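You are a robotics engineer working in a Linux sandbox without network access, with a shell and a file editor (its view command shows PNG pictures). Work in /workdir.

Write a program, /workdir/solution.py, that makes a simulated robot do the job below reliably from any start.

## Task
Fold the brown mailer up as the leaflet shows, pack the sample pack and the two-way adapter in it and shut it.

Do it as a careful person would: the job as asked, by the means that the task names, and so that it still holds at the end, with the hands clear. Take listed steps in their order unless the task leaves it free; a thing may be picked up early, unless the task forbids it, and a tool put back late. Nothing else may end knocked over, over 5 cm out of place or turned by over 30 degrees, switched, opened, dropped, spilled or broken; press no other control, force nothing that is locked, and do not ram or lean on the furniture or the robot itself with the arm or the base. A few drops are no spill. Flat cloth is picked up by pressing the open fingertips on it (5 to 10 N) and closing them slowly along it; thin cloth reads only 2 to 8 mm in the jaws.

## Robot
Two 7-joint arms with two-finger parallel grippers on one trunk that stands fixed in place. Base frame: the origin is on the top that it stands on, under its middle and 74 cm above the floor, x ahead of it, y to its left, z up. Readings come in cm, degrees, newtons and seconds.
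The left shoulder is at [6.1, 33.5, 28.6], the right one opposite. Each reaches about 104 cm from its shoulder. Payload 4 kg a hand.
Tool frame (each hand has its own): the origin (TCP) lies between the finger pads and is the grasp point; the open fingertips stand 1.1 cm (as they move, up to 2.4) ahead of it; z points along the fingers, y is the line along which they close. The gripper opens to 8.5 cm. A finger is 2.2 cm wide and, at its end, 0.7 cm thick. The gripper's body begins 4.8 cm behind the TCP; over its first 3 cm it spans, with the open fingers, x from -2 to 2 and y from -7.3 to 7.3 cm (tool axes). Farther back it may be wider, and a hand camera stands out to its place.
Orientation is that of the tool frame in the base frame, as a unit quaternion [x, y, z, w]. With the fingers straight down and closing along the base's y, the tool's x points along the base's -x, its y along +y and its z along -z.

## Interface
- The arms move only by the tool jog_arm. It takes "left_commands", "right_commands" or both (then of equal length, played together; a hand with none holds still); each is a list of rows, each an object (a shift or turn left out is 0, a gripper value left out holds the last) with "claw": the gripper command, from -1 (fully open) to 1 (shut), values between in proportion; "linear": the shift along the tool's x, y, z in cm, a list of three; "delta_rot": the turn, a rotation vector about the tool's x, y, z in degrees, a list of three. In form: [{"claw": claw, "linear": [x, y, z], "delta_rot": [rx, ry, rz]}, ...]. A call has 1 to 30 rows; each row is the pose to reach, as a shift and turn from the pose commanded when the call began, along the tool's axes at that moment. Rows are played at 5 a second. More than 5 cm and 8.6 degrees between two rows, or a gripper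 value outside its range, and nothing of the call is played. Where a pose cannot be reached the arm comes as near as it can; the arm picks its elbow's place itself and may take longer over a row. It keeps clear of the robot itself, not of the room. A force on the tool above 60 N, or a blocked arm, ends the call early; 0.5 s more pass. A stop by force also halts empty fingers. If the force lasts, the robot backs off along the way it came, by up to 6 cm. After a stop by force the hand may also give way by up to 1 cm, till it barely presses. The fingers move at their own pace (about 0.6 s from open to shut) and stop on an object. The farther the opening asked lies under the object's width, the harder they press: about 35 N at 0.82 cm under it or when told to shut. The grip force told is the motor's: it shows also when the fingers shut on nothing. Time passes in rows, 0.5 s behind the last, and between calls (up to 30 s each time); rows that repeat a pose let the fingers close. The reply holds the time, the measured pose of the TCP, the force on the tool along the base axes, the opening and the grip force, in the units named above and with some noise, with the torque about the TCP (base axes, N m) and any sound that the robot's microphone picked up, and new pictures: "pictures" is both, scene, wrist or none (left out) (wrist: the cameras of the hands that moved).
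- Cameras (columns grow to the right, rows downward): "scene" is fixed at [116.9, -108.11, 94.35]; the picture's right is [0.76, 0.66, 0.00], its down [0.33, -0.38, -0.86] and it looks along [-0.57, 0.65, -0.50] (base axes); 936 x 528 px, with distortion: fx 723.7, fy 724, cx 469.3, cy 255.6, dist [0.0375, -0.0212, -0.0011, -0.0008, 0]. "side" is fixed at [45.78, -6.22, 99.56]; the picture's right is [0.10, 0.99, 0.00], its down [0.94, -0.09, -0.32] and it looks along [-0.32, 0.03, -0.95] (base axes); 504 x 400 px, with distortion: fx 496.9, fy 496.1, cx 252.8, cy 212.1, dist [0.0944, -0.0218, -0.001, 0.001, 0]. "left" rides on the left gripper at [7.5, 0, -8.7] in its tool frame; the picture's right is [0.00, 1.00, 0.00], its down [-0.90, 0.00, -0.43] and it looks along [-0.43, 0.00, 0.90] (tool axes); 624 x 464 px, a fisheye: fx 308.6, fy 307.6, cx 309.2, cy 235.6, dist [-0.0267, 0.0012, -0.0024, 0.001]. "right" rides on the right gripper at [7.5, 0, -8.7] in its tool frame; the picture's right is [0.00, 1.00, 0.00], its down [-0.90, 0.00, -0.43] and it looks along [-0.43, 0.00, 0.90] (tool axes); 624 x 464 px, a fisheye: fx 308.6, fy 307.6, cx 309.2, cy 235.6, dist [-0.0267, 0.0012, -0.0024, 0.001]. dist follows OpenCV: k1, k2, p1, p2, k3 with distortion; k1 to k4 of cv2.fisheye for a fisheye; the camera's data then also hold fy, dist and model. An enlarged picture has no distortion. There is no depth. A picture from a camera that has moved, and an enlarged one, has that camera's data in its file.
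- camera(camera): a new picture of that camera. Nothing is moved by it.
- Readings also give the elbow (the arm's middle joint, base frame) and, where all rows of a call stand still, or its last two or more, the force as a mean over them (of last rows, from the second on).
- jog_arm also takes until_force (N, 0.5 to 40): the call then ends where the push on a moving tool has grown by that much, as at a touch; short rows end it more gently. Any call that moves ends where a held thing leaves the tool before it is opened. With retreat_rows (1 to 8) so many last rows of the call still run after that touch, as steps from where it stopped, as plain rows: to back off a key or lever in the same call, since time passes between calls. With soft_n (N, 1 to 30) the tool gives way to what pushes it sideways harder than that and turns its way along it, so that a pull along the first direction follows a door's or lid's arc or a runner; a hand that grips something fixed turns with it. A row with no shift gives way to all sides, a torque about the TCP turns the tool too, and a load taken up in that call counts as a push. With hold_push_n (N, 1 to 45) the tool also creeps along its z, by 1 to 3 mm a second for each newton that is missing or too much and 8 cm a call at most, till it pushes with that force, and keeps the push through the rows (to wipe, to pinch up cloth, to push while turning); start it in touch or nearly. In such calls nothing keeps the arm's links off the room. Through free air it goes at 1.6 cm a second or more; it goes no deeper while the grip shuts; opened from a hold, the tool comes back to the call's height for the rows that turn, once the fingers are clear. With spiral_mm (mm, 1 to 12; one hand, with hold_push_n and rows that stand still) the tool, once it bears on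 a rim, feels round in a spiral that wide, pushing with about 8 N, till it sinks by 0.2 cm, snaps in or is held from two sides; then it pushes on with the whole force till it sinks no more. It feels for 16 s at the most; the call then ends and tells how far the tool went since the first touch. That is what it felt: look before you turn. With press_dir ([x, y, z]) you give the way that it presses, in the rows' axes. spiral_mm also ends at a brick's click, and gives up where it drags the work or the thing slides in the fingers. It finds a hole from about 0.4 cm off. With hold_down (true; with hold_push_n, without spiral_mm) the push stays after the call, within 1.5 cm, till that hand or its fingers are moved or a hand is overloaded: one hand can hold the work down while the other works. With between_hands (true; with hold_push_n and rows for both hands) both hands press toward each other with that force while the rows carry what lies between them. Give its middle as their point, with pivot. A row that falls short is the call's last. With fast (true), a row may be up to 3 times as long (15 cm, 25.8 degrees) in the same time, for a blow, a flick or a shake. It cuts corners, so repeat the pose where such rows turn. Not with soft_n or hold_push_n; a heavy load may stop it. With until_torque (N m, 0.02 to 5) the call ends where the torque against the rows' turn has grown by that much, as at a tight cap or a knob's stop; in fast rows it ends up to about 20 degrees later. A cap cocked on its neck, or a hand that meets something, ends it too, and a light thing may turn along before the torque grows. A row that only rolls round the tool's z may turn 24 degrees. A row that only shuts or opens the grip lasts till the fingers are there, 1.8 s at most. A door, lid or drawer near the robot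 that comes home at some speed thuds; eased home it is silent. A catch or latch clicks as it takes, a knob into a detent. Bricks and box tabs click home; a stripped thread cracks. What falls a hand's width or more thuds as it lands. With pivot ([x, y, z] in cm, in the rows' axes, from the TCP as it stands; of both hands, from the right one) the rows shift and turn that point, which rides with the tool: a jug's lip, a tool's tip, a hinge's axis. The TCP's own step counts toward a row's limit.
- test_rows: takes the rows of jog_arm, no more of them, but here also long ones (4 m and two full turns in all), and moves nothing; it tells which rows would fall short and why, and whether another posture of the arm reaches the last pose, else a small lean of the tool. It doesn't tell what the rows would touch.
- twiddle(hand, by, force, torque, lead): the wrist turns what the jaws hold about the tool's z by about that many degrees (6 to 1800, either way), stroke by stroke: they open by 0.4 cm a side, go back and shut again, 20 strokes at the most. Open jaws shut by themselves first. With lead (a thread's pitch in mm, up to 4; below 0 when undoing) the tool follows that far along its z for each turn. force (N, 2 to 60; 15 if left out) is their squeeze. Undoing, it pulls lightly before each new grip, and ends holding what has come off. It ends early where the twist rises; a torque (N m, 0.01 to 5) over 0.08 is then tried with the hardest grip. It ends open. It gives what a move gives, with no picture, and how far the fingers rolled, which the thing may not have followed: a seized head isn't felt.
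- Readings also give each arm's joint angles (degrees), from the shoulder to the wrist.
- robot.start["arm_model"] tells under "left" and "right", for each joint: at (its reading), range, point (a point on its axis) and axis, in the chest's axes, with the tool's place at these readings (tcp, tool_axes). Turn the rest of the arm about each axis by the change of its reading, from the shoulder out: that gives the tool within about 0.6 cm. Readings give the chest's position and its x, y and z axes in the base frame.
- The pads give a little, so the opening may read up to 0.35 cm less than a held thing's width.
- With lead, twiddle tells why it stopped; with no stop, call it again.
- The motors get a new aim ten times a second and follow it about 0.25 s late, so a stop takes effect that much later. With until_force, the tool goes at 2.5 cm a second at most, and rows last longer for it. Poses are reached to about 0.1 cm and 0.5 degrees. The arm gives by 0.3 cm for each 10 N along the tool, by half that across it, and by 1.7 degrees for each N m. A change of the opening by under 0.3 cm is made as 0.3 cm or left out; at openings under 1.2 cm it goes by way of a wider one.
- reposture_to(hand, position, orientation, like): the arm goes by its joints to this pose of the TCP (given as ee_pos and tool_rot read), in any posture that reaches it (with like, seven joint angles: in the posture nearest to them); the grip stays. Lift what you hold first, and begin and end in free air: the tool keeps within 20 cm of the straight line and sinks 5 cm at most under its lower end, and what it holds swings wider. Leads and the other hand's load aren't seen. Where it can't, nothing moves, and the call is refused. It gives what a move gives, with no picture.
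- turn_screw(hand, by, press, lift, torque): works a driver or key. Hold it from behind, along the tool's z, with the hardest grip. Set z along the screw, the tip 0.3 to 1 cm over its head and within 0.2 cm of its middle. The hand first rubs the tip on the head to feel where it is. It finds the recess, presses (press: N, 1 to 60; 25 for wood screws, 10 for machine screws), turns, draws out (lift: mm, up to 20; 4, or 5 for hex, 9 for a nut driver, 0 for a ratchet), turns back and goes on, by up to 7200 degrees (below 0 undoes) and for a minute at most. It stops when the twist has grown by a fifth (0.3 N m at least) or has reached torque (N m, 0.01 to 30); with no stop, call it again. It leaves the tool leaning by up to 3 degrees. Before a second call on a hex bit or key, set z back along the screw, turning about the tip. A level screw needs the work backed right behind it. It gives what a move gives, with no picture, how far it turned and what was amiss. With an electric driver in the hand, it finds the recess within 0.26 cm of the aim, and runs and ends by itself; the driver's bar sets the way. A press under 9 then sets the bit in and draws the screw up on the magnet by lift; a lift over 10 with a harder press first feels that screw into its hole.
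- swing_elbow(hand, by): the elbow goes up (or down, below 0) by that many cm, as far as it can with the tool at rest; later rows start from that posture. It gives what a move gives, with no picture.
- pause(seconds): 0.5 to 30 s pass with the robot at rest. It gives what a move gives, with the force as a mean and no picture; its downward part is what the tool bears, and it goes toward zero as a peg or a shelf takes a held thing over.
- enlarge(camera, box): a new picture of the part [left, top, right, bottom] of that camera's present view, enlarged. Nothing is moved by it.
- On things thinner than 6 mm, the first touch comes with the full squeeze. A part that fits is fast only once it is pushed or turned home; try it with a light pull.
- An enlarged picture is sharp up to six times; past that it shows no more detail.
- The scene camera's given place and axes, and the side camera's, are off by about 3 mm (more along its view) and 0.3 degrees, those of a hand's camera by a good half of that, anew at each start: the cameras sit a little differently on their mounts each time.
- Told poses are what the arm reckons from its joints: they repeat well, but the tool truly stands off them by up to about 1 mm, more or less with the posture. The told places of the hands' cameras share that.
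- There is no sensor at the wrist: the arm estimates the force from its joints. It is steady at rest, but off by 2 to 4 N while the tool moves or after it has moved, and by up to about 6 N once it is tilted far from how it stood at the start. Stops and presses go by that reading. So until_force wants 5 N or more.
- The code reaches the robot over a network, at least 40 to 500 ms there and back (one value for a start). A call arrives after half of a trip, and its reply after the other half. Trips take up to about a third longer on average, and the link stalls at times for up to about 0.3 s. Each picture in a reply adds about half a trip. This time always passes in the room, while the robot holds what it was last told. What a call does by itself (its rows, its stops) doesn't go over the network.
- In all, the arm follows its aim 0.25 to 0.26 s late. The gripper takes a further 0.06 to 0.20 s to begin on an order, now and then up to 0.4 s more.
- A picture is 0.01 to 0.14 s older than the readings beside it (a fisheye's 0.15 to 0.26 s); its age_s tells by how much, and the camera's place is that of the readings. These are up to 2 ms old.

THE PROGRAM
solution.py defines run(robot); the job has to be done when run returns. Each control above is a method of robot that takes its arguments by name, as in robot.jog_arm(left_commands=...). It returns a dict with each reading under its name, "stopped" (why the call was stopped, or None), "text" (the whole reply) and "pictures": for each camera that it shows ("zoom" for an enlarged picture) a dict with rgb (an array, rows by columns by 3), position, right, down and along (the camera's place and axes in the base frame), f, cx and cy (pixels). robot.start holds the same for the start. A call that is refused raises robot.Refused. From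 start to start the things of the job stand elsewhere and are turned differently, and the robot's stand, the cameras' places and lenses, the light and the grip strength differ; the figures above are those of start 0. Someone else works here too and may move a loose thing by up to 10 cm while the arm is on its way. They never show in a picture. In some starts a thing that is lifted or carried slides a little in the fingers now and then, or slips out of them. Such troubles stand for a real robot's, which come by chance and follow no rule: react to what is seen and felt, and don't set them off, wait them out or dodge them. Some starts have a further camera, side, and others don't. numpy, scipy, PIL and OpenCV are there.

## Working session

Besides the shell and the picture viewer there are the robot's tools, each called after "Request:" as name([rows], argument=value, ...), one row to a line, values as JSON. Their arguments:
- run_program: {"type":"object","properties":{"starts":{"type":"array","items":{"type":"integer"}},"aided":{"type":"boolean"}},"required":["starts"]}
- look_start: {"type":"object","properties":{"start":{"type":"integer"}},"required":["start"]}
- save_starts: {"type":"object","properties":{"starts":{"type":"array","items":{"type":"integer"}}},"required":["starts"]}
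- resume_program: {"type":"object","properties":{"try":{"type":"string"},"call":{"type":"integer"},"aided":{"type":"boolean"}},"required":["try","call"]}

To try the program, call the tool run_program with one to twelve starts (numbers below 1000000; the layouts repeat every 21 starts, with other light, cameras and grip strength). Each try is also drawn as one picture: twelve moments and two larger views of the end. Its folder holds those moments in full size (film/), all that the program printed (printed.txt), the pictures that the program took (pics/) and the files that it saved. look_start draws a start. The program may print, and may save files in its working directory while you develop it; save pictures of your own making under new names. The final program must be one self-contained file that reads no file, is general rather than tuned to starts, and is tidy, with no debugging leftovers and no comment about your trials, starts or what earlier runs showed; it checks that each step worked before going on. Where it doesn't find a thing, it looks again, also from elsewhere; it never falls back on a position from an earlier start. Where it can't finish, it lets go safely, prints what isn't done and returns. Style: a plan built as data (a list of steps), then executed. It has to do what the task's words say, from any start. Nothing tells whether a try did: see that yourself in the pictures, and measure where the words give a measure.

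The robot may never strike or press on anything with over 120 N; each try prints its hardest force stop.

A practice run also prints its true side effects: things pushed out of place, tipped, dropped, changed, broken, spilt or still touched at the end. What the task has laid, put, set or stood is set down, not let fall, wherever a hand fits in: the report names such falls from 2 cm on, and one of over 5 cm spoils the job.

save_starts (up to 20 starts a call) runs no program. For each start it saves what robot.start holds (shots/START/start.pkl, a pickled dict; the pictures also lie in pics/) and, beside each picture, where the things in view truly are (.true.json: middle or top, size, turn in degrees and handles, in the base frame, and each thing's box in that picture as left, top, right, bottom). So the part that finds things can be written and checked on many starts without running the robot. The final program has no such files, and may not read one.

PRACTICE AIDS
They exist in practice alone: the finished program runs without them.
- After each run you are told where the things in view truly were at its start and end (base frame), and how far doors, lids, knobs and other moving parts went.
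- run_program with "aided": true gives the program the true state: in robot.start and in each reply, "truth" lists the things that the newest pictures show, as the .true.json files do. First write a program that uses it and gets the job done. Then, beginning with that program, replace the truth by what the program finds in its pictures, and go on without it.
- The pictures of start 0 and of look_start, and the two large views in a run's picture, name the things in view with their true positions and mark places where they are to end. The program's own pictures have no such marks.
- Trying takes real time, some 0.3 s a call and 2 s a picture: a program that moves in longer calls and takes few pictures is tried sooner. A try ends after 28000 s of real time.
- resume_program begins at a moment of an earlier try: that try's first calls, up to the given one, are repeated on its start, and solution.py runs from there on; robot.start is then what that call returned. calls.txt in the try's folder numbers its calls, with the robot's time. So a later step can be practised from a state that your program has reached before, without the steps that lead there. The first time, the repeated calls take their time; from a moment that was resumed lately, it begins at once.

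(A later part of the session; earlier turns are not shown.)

```bash
cd /workdir && cat src/d_job.py src/f_pack.py
```

```text
# ---------------------------------------------------------------- what is known of the job

WALL, FLOOR_TOP, ITEM_TOP = 6.3, .3, 1.9
PLACE_DOUBTS = {"x": 1.5, "y": 1.5, "yaw": 5}


class Job:
    def __init__(self, robot):
        self.arms = Arms(robot)
        self.eyes = Eyes(robot, self.arms)
        self.box = Thing("mailer", mailer_parts(), is_card)
        self.items = {
            "sample pack": Thing("sample pack", {"body": Part(rectangle(-4.5, 4.5, -2.5, 2.5), ITEM_TOP)}, is_blue),
            "adapter": Thing("adapter", {"body": Part(rectangle(-2.7, 2.7, -2, 2), ITEM_TOP)}, is_white)}
        self.found = set()
        self.folds = {}
        self.holds = dict.fromkeys(HANDS)
        self.edge = None
        self.lead = RIGHT
        self.views = []

    def fitted(self, guess, **changes):
        doubts = {**PLACE_DOUBTS, **dict.fromkeys(self.folds, 4)}
        return fit(guess, self.views, doubts, **changes)

    def look(self):
        """Finds the mailer anew, folded as far as the job has come."""
        self.views = self.eyes.views()
        guess = self.box.varied(self.folds)
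        box = self.fitted(guess)
        if support(box, self.views) < .6:
            around = [(c - 15, c + 15) for c in guess.centre]
            others = search(guess, self.views, *around, guess["yaw"] + np.arange(-48, 49, 4), keep=2)
            box = max([box] + [self.fitted(other) for other in others], key=lambda b: support(b, self.views))
        require(support(box, self.views) > .35, "the mailer does not look as it should")
        self.box = box
        return box

    def angle(self, key, choices):
        """Looks how far a hinge is folded. The expected angle comes first among the choices."""
        self.folds[key] = choices[0]
        self.look()
        box = likeliest(self.box, self.views, [{key: a} for a in choices], self.box.branch(key))
        self.folds[key] = box[key]
        self.box = self.fitted(box)
        self.folds[key] = self.box[key]
        return self.box[key]

    def sight(self, name, views, near=None):
        """Looks for an item in the views, near a place or all over the table."""
        views = [view.past(self.box) for view in views]
        known = self.items[name].varied({"z": 0, "pitch": 0})
        spans = [(-12, self.edge + 2), (-58, 58)] if near is None else [(c - 13, c + 13) for c in near]
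        guesses = search(known, views, *spans, np.arange(0, 180, 10), True, 8 if near is None else 3)
        items = [fit(guess, views, {"x": 2, "y": 2, "yaw": 20}, reaches=(1.2, .8, .5, .4, .3))
                 for guess in [known] * (name in self.found) + guesses]
        credits = [credit(item, views) + .15 * (name in self.found and np.linalg.norm(item.centre - known.centre) < 1)
                   for item in items]
        if max(credits) < .45:
            return None
        self.items[name] = items[np.argmax(credits)]
        self.found.add(name)
        return self.items[name]


def at(box, hand, x, y, z, facing=0., lean_x=0., lean_y=0., opening=0.):
    """A pose given in the mailer's frame, mirrored for the right hand."""
    rotation = turn([0, 0, box["yaw"]])[:2, :2]
    return pose(*(box.centre + rotation @ [hand * x, y]), z, box["yaw"] - 90 + hand * facing,
                rotation @ [hand * lean_x, lean_y], opening)


def front_of(box):
    return heading(box["yaw"] - 90)


def within_reach(box, hand, *place, **hand_pose):
    """As `at`, leaning toward the mailer's front as far as the arm needs, with z at the lowest corner."""
    return by_corner(eased(hand, at(box, hand, *place, **hand_pose), front_of(box)))


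def hover(job, hand):
    return pose(max(job.box["x"] + 2, 30), job.box["y"] + 18 * hand, 17, 70 * hand, opening=8.5)


def clear(job, *hands):
    """Lifts empty hands off the work, to where their cameras see it."""
    arms, paths = job.arms, {}
    for hand in hands:
        if job.holds[hand] == "press":
            arms.rise(hand, 3)
        job.holds[hand] = None
        paths[hand] = [raised(arms.aim[hand], max(12 - arms.aim[hand][2], 0)), hover(job, hand)]
    arms.travel(paths)


def press_floor(job, hand, x, y, lean, force):
    def spot():
        return within_reach(job.box, hand, x, y, FLOOR_TOP + .3, lean_x=lean)
    job.arms.travel({hand: [raised(job.arms.aim[hand], max(12 - job.arms.aim[hand][2], 0)), raised(spot(), 11)]})
    job.look()
    job.arms.travel({hand: [raised(spot(), 11), spot()]})
    job.holds[hand] = "press"
    job.arms.press(hand, force)
    job.look()
    if np.linalg.norm((spot() - job.arms.aim[hand])[:2]) > 1.5:
        clear(job, hand)
        raise Failed("the mailer has moved")


def hold_floor(job, hand, x=4.2, y=1.2, lean=13.):
    """This hand holds the floor down, the other is free, and the mailer's place is fresh."""
    if job.holds[-hand]:
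        clear(job, -hand)
    if job.holds[hand] == "press":
        job.look()
    else:
        press_floor(job, hand, x, y, lean, 40)


def pinch(job, hand, p, thickness, what):
    job.holds[hand] = what
    job.arms.move({hand: opened(p, 0)}, step=.5, dwell=2)
    check_pinch(job, hand, thickness)


def check_pinch(job, hand, thickness):
    require(-.2 < job.arms.width(hand) - thickness < .4, f"the {job.holds[hand]} is not between the fingers")


def let_go(job, hand, opening=3., distance=7.):
    arms = job.arms
    arms.move({hand: opened(arms.aim[hand], opening)}, step=.5, dwell=1)
    job.holds[hand] = None
    arms.travel({hand: withdrawn(arms.aim[hand], distance)})


# ---------------------------------------------------------------- finding everything

def table_edge(views, y):
    """How far ahead of the robot the bare table ends."""
    xs = np.arange(12, 70, .2)
    points = lifted(grid(xs, y + np.arange(-25, 26)), 0)
    table, other = evidence(views, is_table, points)
    card = evidence(views, is_card, points)[0]
    return xs[np.cumsum((table - other + card).reshape(len(xs), -1).sum(1)).argmax()]


def survey(job):
    """Looks from several sides, with the flat blank as the cameras' calibration target."""
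    arms, eyes = job.arms, job.eyes
    everywhere = (-5, 55), (-40, 40), np.arange(-180, 180, 4)
    middle = search(job.box, eyes.views(), *everywhere, ring=True)[0]["y"] / 2
    eyes.mounts = {name: np.zeros(6) for name in eyes.cameras}
    views = []
    for facing, apart in ((-90, 18), (0, 24), (90, 14)):
        arms.travel({h: pose(33, middle + h * apart, 24, h * facing, opening=8.5) for h in HANDS})
        views += eyes.views(eyes.cameras if facing >= 0 else eyes.cameras[:2])
    box = search(job.box, views, *everywhere, ring=True)[0]
    box = fit(box, views, {"x": 3, "y": 3, "yaw": 8}, eyes.mounts, reaches=(2, 1.5, 1, .7, .4, .3, .3))
    require(min(support(box, views[:2]), support(box, views[-4:])) > .6, "the flat mailer is not found")
    job.box, job.views = box.varied({"yaw": wrap(box["yaw"] - 90) + 90}), views
    job.edge = table_edge(views, box["y"])
    for name in job.items:
        job.sight(name, views)
    clear(job, *HANDS)


# ---------------------------------------------------------------- packing

Grasp = namedtuple("Grasp", "hand facing lean")
CARRY_HEIGHT = 9


def width_of(item):
    return np.ptp(item.parts["body"].corners[:, 1])


def on_item(item, grasp, height=0.):
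    """The open hand across an item, leaning along its length."""
    facing = grasp.facing + wrap(2 * (item["yaw"] - grasp.facing)) / 2
    p = by_corner(pose(*item.centre, item["z"] + .35, facing, grasp.lean * heading(facing), width_of(item) + 2.4))
    return raised(p, height)


def in_box(job, item):
    """The item's outline in the mailer's frame."""
    return moved(np.linalg.inv(job.box.frames()[None]), item.points("rim"))


def is_packed(job, item):
    x, y, _ = in_box(job, item).T
    return abs(x).max() < 8 and -5.45 < y.min() and y.max() < 6.1


def is_clear(job, hand, path):
    """Whether the hand keeps off the mailer along the path."""
    card = job.box.points("face")[::2]
    for a, b in zip(path, path[1:]):
        for p in np.linspace(a, b, 2 + int(np.linalg.norm((b - a)[:3]) / 3 + abs(b - a)[3] / 20)):
            p = eased(hand, p)
            balls = np.r_[hand_balls(frame_of(p), p[6]), chain(moved(frame_of(p), [(-3, 0, 2), (3, 0, 2)]), 2)]
            if (np.linalg.norm(card[:, None] - balls[:, :3], axis=-1) < balls[:, 3] - .4).any():
                return False
    return True


def route(job, hand, start, goal):
    """A way round or over the mailer, as low as may be."""
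    def level(p, z):
        return raised(p, max(z - p[2], 0))

    side = np.sign(start[1] + goal[1] - 2 * job.box["y"])
    for z in (CARRY_HEIGHT, 27):
        for detour in ([], [(20, -1)], [(24, 5)]):
            middles = [np.r_[at(job.box, side, x, y, z)[:3], (start[3:] + goal[3:]) / 2] for x, y in detour]
            path = [level(start, z), *middles, level(goal, z), goal]
            if is_clear(job, hand, [start] + path):
                return path
    return None


def idle(job, hand, item):
    """Where a hand waits while the other fetches the item."""
    return hover(job, hand) if (item["y"] - job.box["y"]) * hand < 0 else pose(36, 50 * hand, 26, 70 * hand)


def choose_grasp(job, item, leans, destination):
    """The best grasp that the arm can reach and take on to `destination(grasp)`."""
    options = []
    for hand in HANDS:
        for flip in (0, 180):
            for rank, lean in enumerate(leans):
                grasp = Grasp(hand, item["yaw"] + flip, lean)
                twist = winding(hand, on_item(item, grasp))
                grasp = grasp._replace(facing=grasp.facing + wrap(twist) - twist)
                p = on_item(item, grasp)
                if max(cramp(hand, raised(p, z)) for z in (0, CARRY_HEIGHT)) < 0 and abs(wrap(twist)) < 162:
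                    far = hand * (item["y"] - job.box["y"]) < -8
                    options.append((rank + 6 * far + abs(grasp.facing) / 200 + max(-wrist(p)[0], 0), grasp))
    for _, grasp in sorted(options):
        hand, above = grasp.hand, on_item(item, grasp, CARRY_HEIGHT)
        there, on = route(job, hand, job.arms.aim[hand], above), route(job, hand, above, destination(grasp))
        if there and on:
            job.arms.travel({-hand: idle(job, -hand, item)})
            if job.arms.reaches(hand, job.arms.uncramped({hand: there + [on_item(item, grasp), above] + on}, 6)[hand]):
                return grasp
            job.arms.travel({-hand: hover(job, -hand)})
    return None


def over_box(job, hand):
    return at(job.box, hand, 0, -1.5, 14, 0, 0, -3, 8)


def find_item(job, name):
    """Looks for an item where it last lay, then all over the table, then from other places."""
    def search_views():
        views = job.eyes.views()
        return name in job.found and job.sight(name, views, job.items[name].centre) or job.sight(name, views)

    item = search_views()
    for x, y, facing in ((32, 32, 0), (26, 26, -60), (24, 46, 60), (34, 12, 20)):
        if item:
            break
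        job.arms.travel({h: [raised(job.arms.aim[h], max(28 - job.arms.aim[h][2], 0)),
                             pose(x, y * h, 28, facing * h, opening=8)] for h in HANDS})
        item = search_views()
    require(item, f"the {name} is not in sight")
    return item


def follow(job, hand, goal, **options):
    path = route(job, hand, job.arms.aim[hand], goal)
    require(path, "there is no way round the mailer")
    job.arms.travel({hand: path}, **options)


def pick(job, name, grasp):
    """Picks an item up. Returns its frame in the tool's."""
    arms, hand, item = job.arms, grasp.hand, job.items[name]
    follow(job, hand, on_item(item, grasp, CARRY_HEIGHT))
    for height in (4, 0):
        seen = job.sight(name, job.eyes.views((HAND_NAME[hand], "scene")), item.centre)
        require(seen and np.linalg.norm(seen.centre - item.centre) < 1.5, f"the {name} has moved")
        item = seen
        if height:
            arms.travel({hand: on_item(item, grasp, height)})
    require(arms.move({hand: on_item(item, grasp)}, step=.5, until_force=10), f"a finger has landed on the {name}")
    job.holds[hand] = name
    arms.move({hand: opened(arms.aim[hand], width_of(item) - .9)}, step=.5, dwell=2)
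    check_pinch(job, hand, width_of(item) - .2)
    in_hand = np.linalg.inv(tool_frame(arms.reading, hand)) @ item.frames()[None]
    arms.move({hand: raised(arms.aim[hand], 2)}, step=1, holding=True)
    return in_hand


def held(job, name, hand, in_hand):
    """Looks how the item sits in the hand now. Returns its outline in the tool's frame."""
    check_pinch(job, hand, width_of(job.items[name]) - .2)
    views = [view.past(job.box) for view in job.eyes.views()]
    tool = tool_frame(job.arms.reading, hand)
    frame = tool @ in_hand
    yaw, pitch, _ = Rotation.from_matrix(frame[:3, :3]).as_euler("ZYX", degrees=True)
    guess = job.items[name].varied({**dict(zip("xyz", frame[:3, 3])), "yaw": yaw, "pitch": pitch})
    doubts = {"x": .7, "y": .7, "z": .5, "yaw": 2, "pitch": 10}
    seen = [fit(guess.at(*(guess.centre + slide * heading(yaw)), yaw), views, doubts, reaches=(1, .7, .4, .3))
            for slide in (0, -1.5, 1.5)]
    item = max([guess] + seen, key=lambda one: support(one, views))
    return moved(np.linalg.inv(tool), item.points("rim"))


def setting(p, outline, z):
    """Shifts the hand so that the outline that it holds is centred on the pose's place and rests at z."""
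    points = moved(frame_of(p), outline)
    return shifted(p, np.r_[p[:2] - points[:, :2].mean(0), z + .05 - points[:, 2].min()])


def set_down(job, hand, p, width):
    arms = job.arms
    arms.move({hand: [raised(p, max(arms.aim[hand][2] - p[2], 2)), raised(p, 2)]}, step=1, holding=True, until_force=10)
    arms.move({hand: p}, step=.4, holding=True, until_force=10)
    require(arms.measured(hand)[2] - p[2] < .9, "something is in the way")
    arms.move({hand: opened(arms.aim[hand], width + .7)}, dwell=2)
    job.holds[hand] = None
    arms.travel({hand: [withdrawn(arms.aim[hand], 3), withdrawn(arms.aim[hand], CARRY_HEIGHT)]}, step=2)


def put_down(job, hand):
    """Lowers what the hand may still hold until it rests on something, and lets go."""
    arms, width = job.arms, width_of(job.items[job.holds[hand]])
    if abs(arms.width(hand) - width) < .6:
        arms.move({hand: raised(arms.aim[hand], .6 - arms.aim[hand][2])}, step=.5, until_force=8)
    let_go(job, hand, width + 1)


def relocate(job, name, spots):
    """Moves an item to the first of the spots that it can be taken to, lengthwise to the robot."""
    item = job.items[name]
    for spot in spots:
        def destination(grasp, spot=spot):
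            return pose(*spot, CARRY_HEIGHT, 0, (max(grasp.lean, -20), 0), width_of(item) - .9)

        grasp = choose_grasp(job, item, (0, 12, -12, 24, -20, 36, 48), destination)
        if grasp:
            in_hand = pick(job, name, grasp)
            follow(job, grasp.hand, destination(grasp), step=3, holding=True)
            outline = held(job, name, grasp.hand, in_hand)
            set_down(job, grasp.hand, setting(destination(grasp), outline, 0), width_of(item))
            job.items[name] = item.at(*spot, 0)
            follow(job, grasp.hand, hover(job, grasp.hand))
            clear(job, *HANDS)
            return
    raise Failed(f"the {name} is out of reach")


def free_spots(job, name, distance):
    """Places on the table beside the mailer, away from the other item, the nearest first."""
    others = [job.items[other].centre for other in job.found - {name}]
    spots = [np.array([min(job.edge - 9, 32), job.box["y"] + side * y]) for side in HANDS for y in (distance, distance + 6)]
    spots = [s for s in spots if all(np.linalg.norm(s - other) > 12 for other in others) and abs(s[1]) < 42]
    return sorted(spots, key=lambda s: np.linalg.norm(s - job.items[name].centre))


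def pack(job, name):
    """Lays an item in its half of the box, tipping the hand so that the knuckles clear the side wall."""
    job.look()
    item = find_item(job, name)
    if is_packed(job, item):
        return
    inside = [job.items[other] for other in job.found - {name} if is_packed(job, job.items[other])]
    side = -np.sign(in_box(job, inside[0])[:, 0].mean()) if inside else np.sign(in_box(job, item)[:, 0].mean())
    x = 5.5 - width_of(item) / 2

    def destination(grasp, tilt=0.):
        return at(job.box, side, x, .3, CARRY_HEIGHT + 1, 0, -tilt, -max(grasp.lean, 12), width_of(item) - .9)

    leans = (12, 20, 6, 28, 0)
    grasp = choose_grasp(job, item, leans, destination)
    if not grasp:
        relocate(job, name, free_spots(job, name, 22))
        grasp = choose_grasp(job, find_item(job, name), leans, destination)
    require(grasp, f"the {name} is out of reach")
    hand = grasp.hand
    in_hand = pick(job, name, grasp)
    follow(job, hand, destination(grasp), step=3, holding=True)
    job.look()
    outline = held(job, name, hand, in_hand)
    set_down(job, hand, setting(destination(grasp, 9), outline, FLOOR_TOP), width_of(item))
    job.arms.travel({hand: over_box(job, hand)})
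    item = job.sight(name, job.eyes.views([HAND_NAME[hand]]), job.box.centre)
    clear(job, *HANDS)
    require(item and is_packed(job, item), f"the {name} is not in the box")
```

```bash
cd /workdir && cat src/b_vis.py
```

```text
# ---------------------------------------------------------------- the things' shapes and colours

def ramp(value, low, high):
    return np.clip((value - low) / (high - low), 0, 1)


def tints(rgb):
    """Brightness, red over blue and green over both, the last two as shares of the whole."""
    red, green, blue = np.moveaxis(rgb, -1, 0)
    total = red + green + blue + 15
    return total / 3, (red - blue) / total, (green - (red + blue) / 2) / total


def is_card(rgb):
    light, warm, green = tints(rgb)
    return ramp(warm, .05, .10) * ramp(green, -.04, -.02) * ramp(green, .07, .05) * ramp(light, 30, 45)


def is_blue(rgb):
    light, warm, green = tints(rgb)
    return ramp(warm, -.07, -.15) * ramp(green, .07, .04) * ramp(light, 25, 40)


def is_white(rgb):
    light, warm, green = tints(rgb)
    return ramp(light, 105, 150) * ramp(abs(warm), .10, .07) * ramp(abs(green), .06, .04)


def is_table(rgb):
    light, warm, green = tints(rgb)
    return ramp(light, 150, 120) * ramp(abs(warm), .10, .07) * ramp(abs(green), .05, .03)


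class Part:
    """A convex prism; with a parent, it turns up about a hinge that runs across `outward`."""

    def __init__(self, outline, top=.3, bottom=0., parent=None, hinge=(0, 0), outward=(1, 0)):
        corners = cv2.convexHull(np.float32(outline))[:, 0].astype(float)
        sides = np.roll(corners, -1, 0) - corners
        normals = unit(sides[:, ::-1] * [1, -1])
        self.parent, self.corners = parent, corners
        self.hinge, self.axis = np.r_[hinge, .15], np.array([outward[1], -outward[0], 0])
        self.normals = np.r_[lifted(normals, 0), [[0, 0, 1], [0, 0, -1]]]
        self.offsets = np.r_[(normals * corners).sum(1), top, -bottom]
        lines = [(np.r_[a, z], np.r_[b, 0]) for a, b in zip(corners, sides) for z in (bottom, top)]
        lines += [(np.r_[a, bottom], np.array([0, 0, top - bottom])) for a in corners]
        rim = [(a + b * (k + .5) / n, unit(b)) for a, b in lines
               for n in [int(np.linalg.norm(b) / .7)] for k in range(n)]
        self.rim, self.tangents = map(np.array, zip(*rim))
        face = lifted(grid(*[np.arange(a + .6, b, 1.1) for a, b in zip(corners.min(0), corners.max(0))]), top)
        self.face = face[(face @ self.normals[:-2].T < self.offsets[:-2] - .35).all(1)]

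    def hit(self, origin, rays, limit):
        speed, room = rays @ self.normals.T, self.offsets - self.normals @ origin
        with np.errstate(divide="ignore", invalid="ignore"):
            reach = room / speed
        enter = np.where(speed < 0, reach, 0).max(1)
        leave = np.where(speed >= 0, reach, np.inf).min(1)
        return enter < np.minimum(leave, limit)


def mailer_parts():
    parts = {
        "floor": Part(rectangle(-9.33, 9.33, -5.9, 5.9)),
        "front": Part(rectangle(-9, 9, -12.2, -5.9), parent="floor", hinge=(0, -5.9), outward=(0, -1)),
        "back": Part(rectangle(-9, 9, 5.9, 12.2), parent="floor", hinge=(0, 5.9), outward=(0, 1)),
        "lid": Part(rectangle(-8.25, 8.25, 12.2, 23.63), parent="back", hinge=(0, 12.2), outward=(0, 1)),
        "tuck": Part(symmetric([(7.75, 23.63), (7.75, 27.35), (7.16, 28.76), (5.75, 29.35)]),
                     parent="lid", hinge=(0, 23.63), outward=(0, 1)),
    }
    ear = [(9, 6.2), (14.1, 6.2), (14.4, 6.5), (14.4, 10.4), (11.95, 11.75), (9, 12.03)]
    wing = [(8.25, 23.05), (13.6, 21.1), (13.6, 17.4), (12.05, 14.74), (10.67, 13.4), (9.28, 12.6), (8.25, 12.43)]
    for h in HANDS:
        for name, outline, parent, hinge in (
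                ("front ear", [(x, -y) for x, y in ear], "front", 9),
                ("back ear", ear, "back", 9),
                ("wing", wing, "lid", 8.25),
                ("outer", rectangle(9.33, 15.63, -6.1, 6.1), "floor", 9.33),
                ("ridge", rectangle(15.63, 16.3, -5.9, 5.9), ("outer", h), 15.63),
                ("inner", [(16.3, -5.63), (22.45, -5.35), (22.45, 5.35), (16.3, 5.63)], ("ridge", h), 16.3)):
            parts[name, h] = Part([(h * x, y) for x, y in outline],
                                  parent=parent, hinge=(h * hinge, 0), outward=(h, 0))
    return parts


class Thing:
    """A shape with a colour. Its state holds its place and the angle of each hinge."""

    def __init__(self, name, parts, colour):
        self.name, self.parts, self.colour = name, parts, colour
        self.state = dict.fromkeys(["x", "y", "z", "yaw", "pitch"] + [k for k in parts if parts[k].parent], 0.)

    def __getitem__(self, key):
        return self.state[key]

    def varied(self, changes):
        other = copy.copy(self)
        other.state = {**self.state, **changes}
        return other

    def at(self, x, y, yaw):
        return self.varied({"x": x, "y": y, "yaw": yaw})

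    @property
    def centre(self):
        return np.array([self["x"], self["y"]])

    def frames(self):
        rotation = turn([0, 0, self["yaw"]]) @ turn([0, self["pitch"], 0])
        frames = {None: rigid(rotation, [self["x"], self["y"], self["z"]])}
        for key, part in self.parts.items():
            swing = turn(part.axis * self.state.get(key, 0))
            frames[key] = frames[part.parent] @ rigid(swing, part.hinge - swing @ part.hinge)
        return frames

    def points(self, kind, keys=None):
        frames = self.frames()
        return np.concatenate([moved(frames[k], getattr(self.parts[k], kind)) for k in keys or self.parts])

    def tangents(self):
        frames = self.frames()
        return np.concatenate([p.tangents @ frames[k][:3, :3].T for k, p in self.parts.items()])

    def hit(self, origin, targets, limit=np.inf):
        """Whether the rays from the origin through the targets meet the thing; the targets are at 1."""
        frames, found = self.frames(), np.zeros(len(targets), bool)
        for key, part in self.parts.items():
            rotation, shift = frames[key][:3, :3], frames[key][:3, 3]
            found |= part.hit((origin - shift) @ rotation, (targets - origin) @ rotation, limit)
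        return found

    def branch(self, key):
        """The part and all that hang on it."""
        return [key] + [k for child, p in self.parts.items() if p.parent == key for k in self.branch(child)]


# ---------------------------------------------------------------- seeing

class View:
    """One picture with its camera, corrected by `mount`, and the balls that stand for the robot in it."""

    def __init__(self, name, picture, mount, balls):
        self.name, self.picture, self.balls = name, picture, balls
        self.rgb = picture["rgb"].astype(np.float32)
        self.screens = []
        self.place(mount)

    def past(self, screen):
        """The same view, blind to what a known thing hides."""
        other = copy.copy(self)
        other.screens = self.screens + [screen]
        return other

    def place(self, mount):
        axes = np.array([self.picture[k] for k in ("right", "down", "along")])
        self.origin = self.picture["position"] + mount[:3] @ axes
        self.axes = turn(mount[3:]).T @ axes

    def pixels(self, points):
        lens = self.picture
        x, y, z = np.moveaxis((points - self.origin) @ self.axes.T, -1, 0)
        k = lens.get("dist")
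        if lens.get("model") == "fisheye":
            radius = np.hypot(x, y) + 1e-9
            angle = np.minimum(np.arctan2(radius, z), 1.5)
            scale = angle * np.polyval([*k[3::-1], 1], angle ** 2) / radius
            a, b = x * scale, y * scale
        else:
            a, b = np.clip([x, y] / np.maximum(z, 1e-3), -1.2, 1.2)
            if k is not None:
                r2 = a * a + b * b
                scale = np.polyval([k[4], k[1], k[0], 1], r2)
                a, b = (a * scale + 2 * k[2] * a * b + k[3] * (r2 + 2 * a * a),
                        b * scale + 2 * k[3] * a * b + k[2] * (r2 + 2 * b * b))
        return lens["f"] * a + lens["cx"], lens.get("fy", lens["f"]) * b + lens["cy"]

    def colours(self, points):
        u, v = (np.float32(c).reshape(len(points), -1) for c in self.pixels(points))
        return cv2.remap(self.rgb, u, v, cv2.INTER_LINEAR).reshape(points.shape)

    def sees(self, points):
        """Whether the points are in the picture and not behind the robot."""
        u, v = self.pixels(points)
        rows, columns = self.rgb.shape[:2]
        seen = (u > 6) & (u < columns - 7) & (v > 6) & (v < rows - 7)
        if self.picture.get("model") == "fisheye":
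            seen &= np.hypot(u - columns / 2, v - rows / 2) < .48 * columns
        rays, centres = points[seen] - self.origin, self.balls[:, :3] - self.origin
        along = unit(rays) @ centres.T
        nearest = np.clip(along, 0, np.linalg.norm(rays, axis=1)[:, None])
        misses = (centres ** 2).sum(1) - 2 * nearest * along + nearest ** 2
        seen[seen] = (misses > self.balls[:, 3] ** 2).all(1)
        for screen in self.screens:
            seen[seen] = ~screen.hit(self.origin, points[seen], .98)
        return seen

    def outline(self, thing):
        """The visible points of the thing's silhouette: their indices, places and outward normals."""
        points = thing.points("rim")
        index = np.flatnonzero(self.sees(points))
        points = points[index]
        normals = unit(np.cross(points - self.origin, thing.tangents()[index]))
        normals[thing.hit(self.origin, points + .03 * normals)] *= -1
        keep = thing.hit(self.origin, points - .25 * normals)
        for distance in (.03, .35, .7):
            keep &= ~thing.hit(self.origin, points + distance * normals)
        return index[keep], points[keep], normals[keep]

    def edges(self, thing, reach):
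        """For each silhouette point, how far out the picture shows the edge, and how surely."""
        index, points, normals = self.outline(thing)
        if len(index) < 4:
            return index[:0], points[:0], normals[:0], np.zeros(0), np.zeros(0)
        pixel = np.linalg.norm(points - self.origin, axis=1) / self.picture["f"]
        count = int(min(reach / np.median(pixel), 40)) + 6
        offsets = np.arange(-count, count + 1) * pixel[:, None]
        colours = self.colours(points[:, None] + offsets[..., None] * normals[:, None])
        inside = cv2.blur(thing.colour(cv2.blur(colours, (3, 1))), (2, 1))
        gate = inside[:, 2:-5] * (1 - inside[:, 6:-1])
        slope = np.linalg.norm(colours[:, 2:] - colours[:, :-2], axis=-1)
        merit = gate * slope[:, 3:-2] / (1 + (offsets[:, 4:-3] / reach) ** 2)
        rows, best = np.arange(len(index)), merit.argmax(1)
        around = np.stack([slope[rows, best + 3 + k] for k in range(-2, 3)], 1) ** 2 + 1e-6
        offset = offsets[rows, best + 4] + pixel * (around @ np.arange(-2, 3)) / around.sum(1)
        return index, points, normals, offset, gate[rows, best] * ramp(slope[rows, best + 3], 5, 20)


def evidence(views, colour, points):
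    """For each point: in how many views it has the colour, and in how many it plainly has not."""
    has, lacks = np.zeros((2, len(points)))
    for view in views:
        seen = view.sees(points)
        if seen.any():
            match = colour(view.colours(points[seen]))
            has[seen] += match
            lacks[seen] += 1 - match
    return has, lacks


def search(thing, views, xs, ys, yaws, ring=False, keep=1):
    """The places, on a grid of 1 cm, where the thing's colour best fills its shape."""
    shape = thing.at(0, 0, 0)
    inner = shape.points("face")
    inner = inner[::1 + len(inner) // 400]
    outer = np.zeros((0, 3))
    if ring:
        outer = grid(np.arange(-30, 31), np.arange(-30, 35)).astype(float)
        gap = np.linalg.norm(outer[:, None] - shape.points("rim")[:, :2], axis=-1).min(1)
        outer = lifted(outer, inner[:, 2].min() * .7)
        outer = outer[(gap > 1.5) & (gap < 2.6) & ~shape.hit(np.array([0, 0, 1e4]), outer)]
    points, signs = np.r_[inner, outer], np.r_[np.ones(len(inner)), -np.ones(len(outer))]
    margin = int(np.linalg.norm(points[:, :2], axis=1).max()) + 2
    xs, ys = (np.arange(int(a) - margin, int(b) + margin + 1) for a, b in (xs, ys))
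    levels, layers = np.round(points[:, 2] / 1.5), []
    for level in np.unique(levels):
        for sign in np.unique(signs[levels == level]):
            chosen = points[(levels == level) & (signs == sign)]
            has, lacks = evidence(views, thing.colour, lifted(grid(xs, ys), chosen[:, 2].mean()))
            worth = has - 1.5 * lacks if sign > 0 else .3 * lacks - has
            layers.append((chosen[:, :2], np.float32(worth / (has + lacks + 1)).reshape(len(xs), len(ys))))
    scores = []
    for yaw in yaws:
        score = 0
        for chosen, worth in layers:
            kernel = np.zeros((2 * margin + 1,) * 2, np.float32)
            cells = np.round(chosen @ turn([0, 0, yaw])[:2, :2].T).astype(int) + margin
            np.add.at(kernel, tuple(cells.T), 1)
            score = score + cv2.matchTemplate(worth, kernel, cv2.TM_CCORR)
        scores.append(score)
    scores, found = np.array(scores), []
    for _ in range(keep):
        k, i, j = np.unravel_index(scores.argmax(), scores.shape)
        found.append(thing.at(xs[margin + i], ys[margin + j], yaws[k]))
        scores[:, max(i - 5, 0):i + 6, max(j - 5, 0):j + 6] = -np.inf
    return found


def fit(thing, views, doubts, mounts=None, reaches=(2, 1.2, .7, .4, .3)):
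    """Pulls the thing's silhouette onto the edges in the pictures.

    `doubts` names the free entries of its state with how far each may be off. With `mounts`,
    the cameras' corrections are found as well and written there.
    """
    keys, names = list(doubts), sorted({view.name for view in views})
    spreads = [doubts[k] for k in keys]
    for name in names:
        size = (1 if name in HAND_NAME.values() else 2) * (.17 if mounts else .04)
        spreads += [size] * 6
    prior = np.diag(np.array(spreads, float) ** -2)
    start, change = thing, np.zeros(len(spreads))
    for reach in reaches:
        rim = thing.points("rim")
        motion = np.stack([thing.varied({k: thing[k] + .01}).points("rim") - rim for k in keys], -1) / .01
        rows, targets, weights = [], [], []
        for view in views:
            index, points, normals, offset, sure = view.edges(thing, reach)
            row = np.zeros((len(index), len(spreads)))
            row[:, :len(keys)] = np.einsum("pi,pik->pk", normals, motion[index])
            first = len(keys) + 6 * names.index(view.name)
            row[:, first:first + 3] = -normals @ view.axes.T
            row[:, first + 3:first + 6] = -np.radians(np.cross(points - view.origin, normals) @ view.axes.T)
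            pixel = np.linalg.norm(points - view.origin, axis=1) / view.picture["f"]
            rows.append(row), targets.append(offset), weights.append(sure / (.1 ** 2 + pixel ** 2))
        rows, targets, weights = np.concatenate(rows), np.concatenate(targets), np.concatenate(weights)
        step = np.zeros(len(spreads))
        for scale in np.array([1, .5, .3, .3]) * reach:
            weighted = rows.T * weights / (1 + ((targets - rows @ step) / scale) ** 2) ** 2
            step = np.linalg.solve(weighted @ rows + prior, weighted @ targets - prior @ change)
        if not mounts:
            step[len(keys):] = 0
        change += step
        thing = start.varied({k: start[k] + change[i] for i, k in enumerate(keys)})
        if mounts:
            for i, name in enumerate(names):
                mounts[name] = mounts[name] + step[len(keys) + 6 * i:][:6]
            for view in views:
                view.place(mounts[view.name])
    return thing


def support(thing, views):
    """The share of the thing's visible silhouette that the pictures bear out."""
    found = [view.edges(thing, .4)[3:] for view in views]
    offset, sure = (np.concatenate(column) for column in zip(*found))
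    return np.sum((sure > .4) & (abs(offset) < .3)) / (len(sure) + 8)


def credit(item, views):
    """How well a block stands out in the pictures: by its edges, its own colour and another one round it."""
    rim = item.points("rim")
    around = rim + 1.6 * lifted(unit(rim[:, :2] - item.centre), 0)
    around[:, 2] = item["z"]
    has, lacks = (votes.sum() for votes in evidence(views, item.colour, item.points("face")))
    stray, bare = (votes.sum() for votes in evidence([view.past(item) for view in views], item.colour, around))
    return support(item, views) * ramp(has / (has + lacks + 1), .3, .55) * ramp(stray / (stray + bare + 1), .25, .08)


def likeliest(thing, views, choices, keys):
    """Of several variations of the thing's state, the one whose parts `keys` best explain the pictures."""
    options = [thing.varied(choice) for choice in choices]
    points = np.concatenate([option.points("face", keys) for option in options])
    points = points[::1 + len(points) // 2500]
    scores = np.zeros(len(options))
    for view in views:
        seen = points[view.sees(points)]
        if len(seen):
            match = 2 * thing.colour(view.colours(seen)) - 1
            scores += [match @ option.hit(view.origin, seen) for option in options]
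    return options[np.flatnonzero(scores >= scores.max() - 2)[0]]


def chain(points, radius):
    """Balls (x, y, z, radius) that cover a line through the points."""
    pieces = [np.linspace(a, b, 2 + int(np.linalg.norm(np.subtract(a, b)) / radius))
              for a, b in zip(points, points[1:])]
    return lifted(np.concatenate(pieces), radius)


def tool_frame(reading, hand):
    name = HAND_NAME[hand]
    return rigid(Rotation.from_quat(reading[name + "_tool_rot"]).as_matrix(), reading[name + "_ee_pos"])


def hand_balls(tool, opening, with_camera=True):
    balls = [chain(moved(tool, [(0, 0, -31), (0, 0, -16)]), 5.2)]
    for side in (1, -1):
        finger = [(0, side * (opening / 2 + .5), 1.2), (0, side * (opening / 2 + 1), -2), (0, side * 5.3, -6)]
        balls += [chain(moved(tool, finger), 1.7), chain(moved(tool, [(0, side * 2, -7), (0, side * 2, -13)]), 3.8)]
    if with_camera:
        balls.append(chain(moved(tool, [(7.5, -3.5, -10.5), (7.5, 3.5, -10.5), (-4, 0, -11)]), 2.8))
    return np.concatenate(balls)


def robot_balls(reading, camera):
    balls = [chain([(0, 0, 2), (0, 0, 10)], 5.5), chain([(0, 0, 10), (0, 0, 90)], 2.5)]
    for hand, name in HAND_NAME.items():
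        tool = tool_frame(reading, hand)
        joints = [shoulder(hand) * [1, 1, 0], shoulder(hand), reading[name + "_elbow"], moved(tool, (0, 0, -31))]
        balls += [chain(joints, 5.6), hand_balls(tool, reading[name + "_width"], camera != name)]
    return np.concatenate(balls)
```

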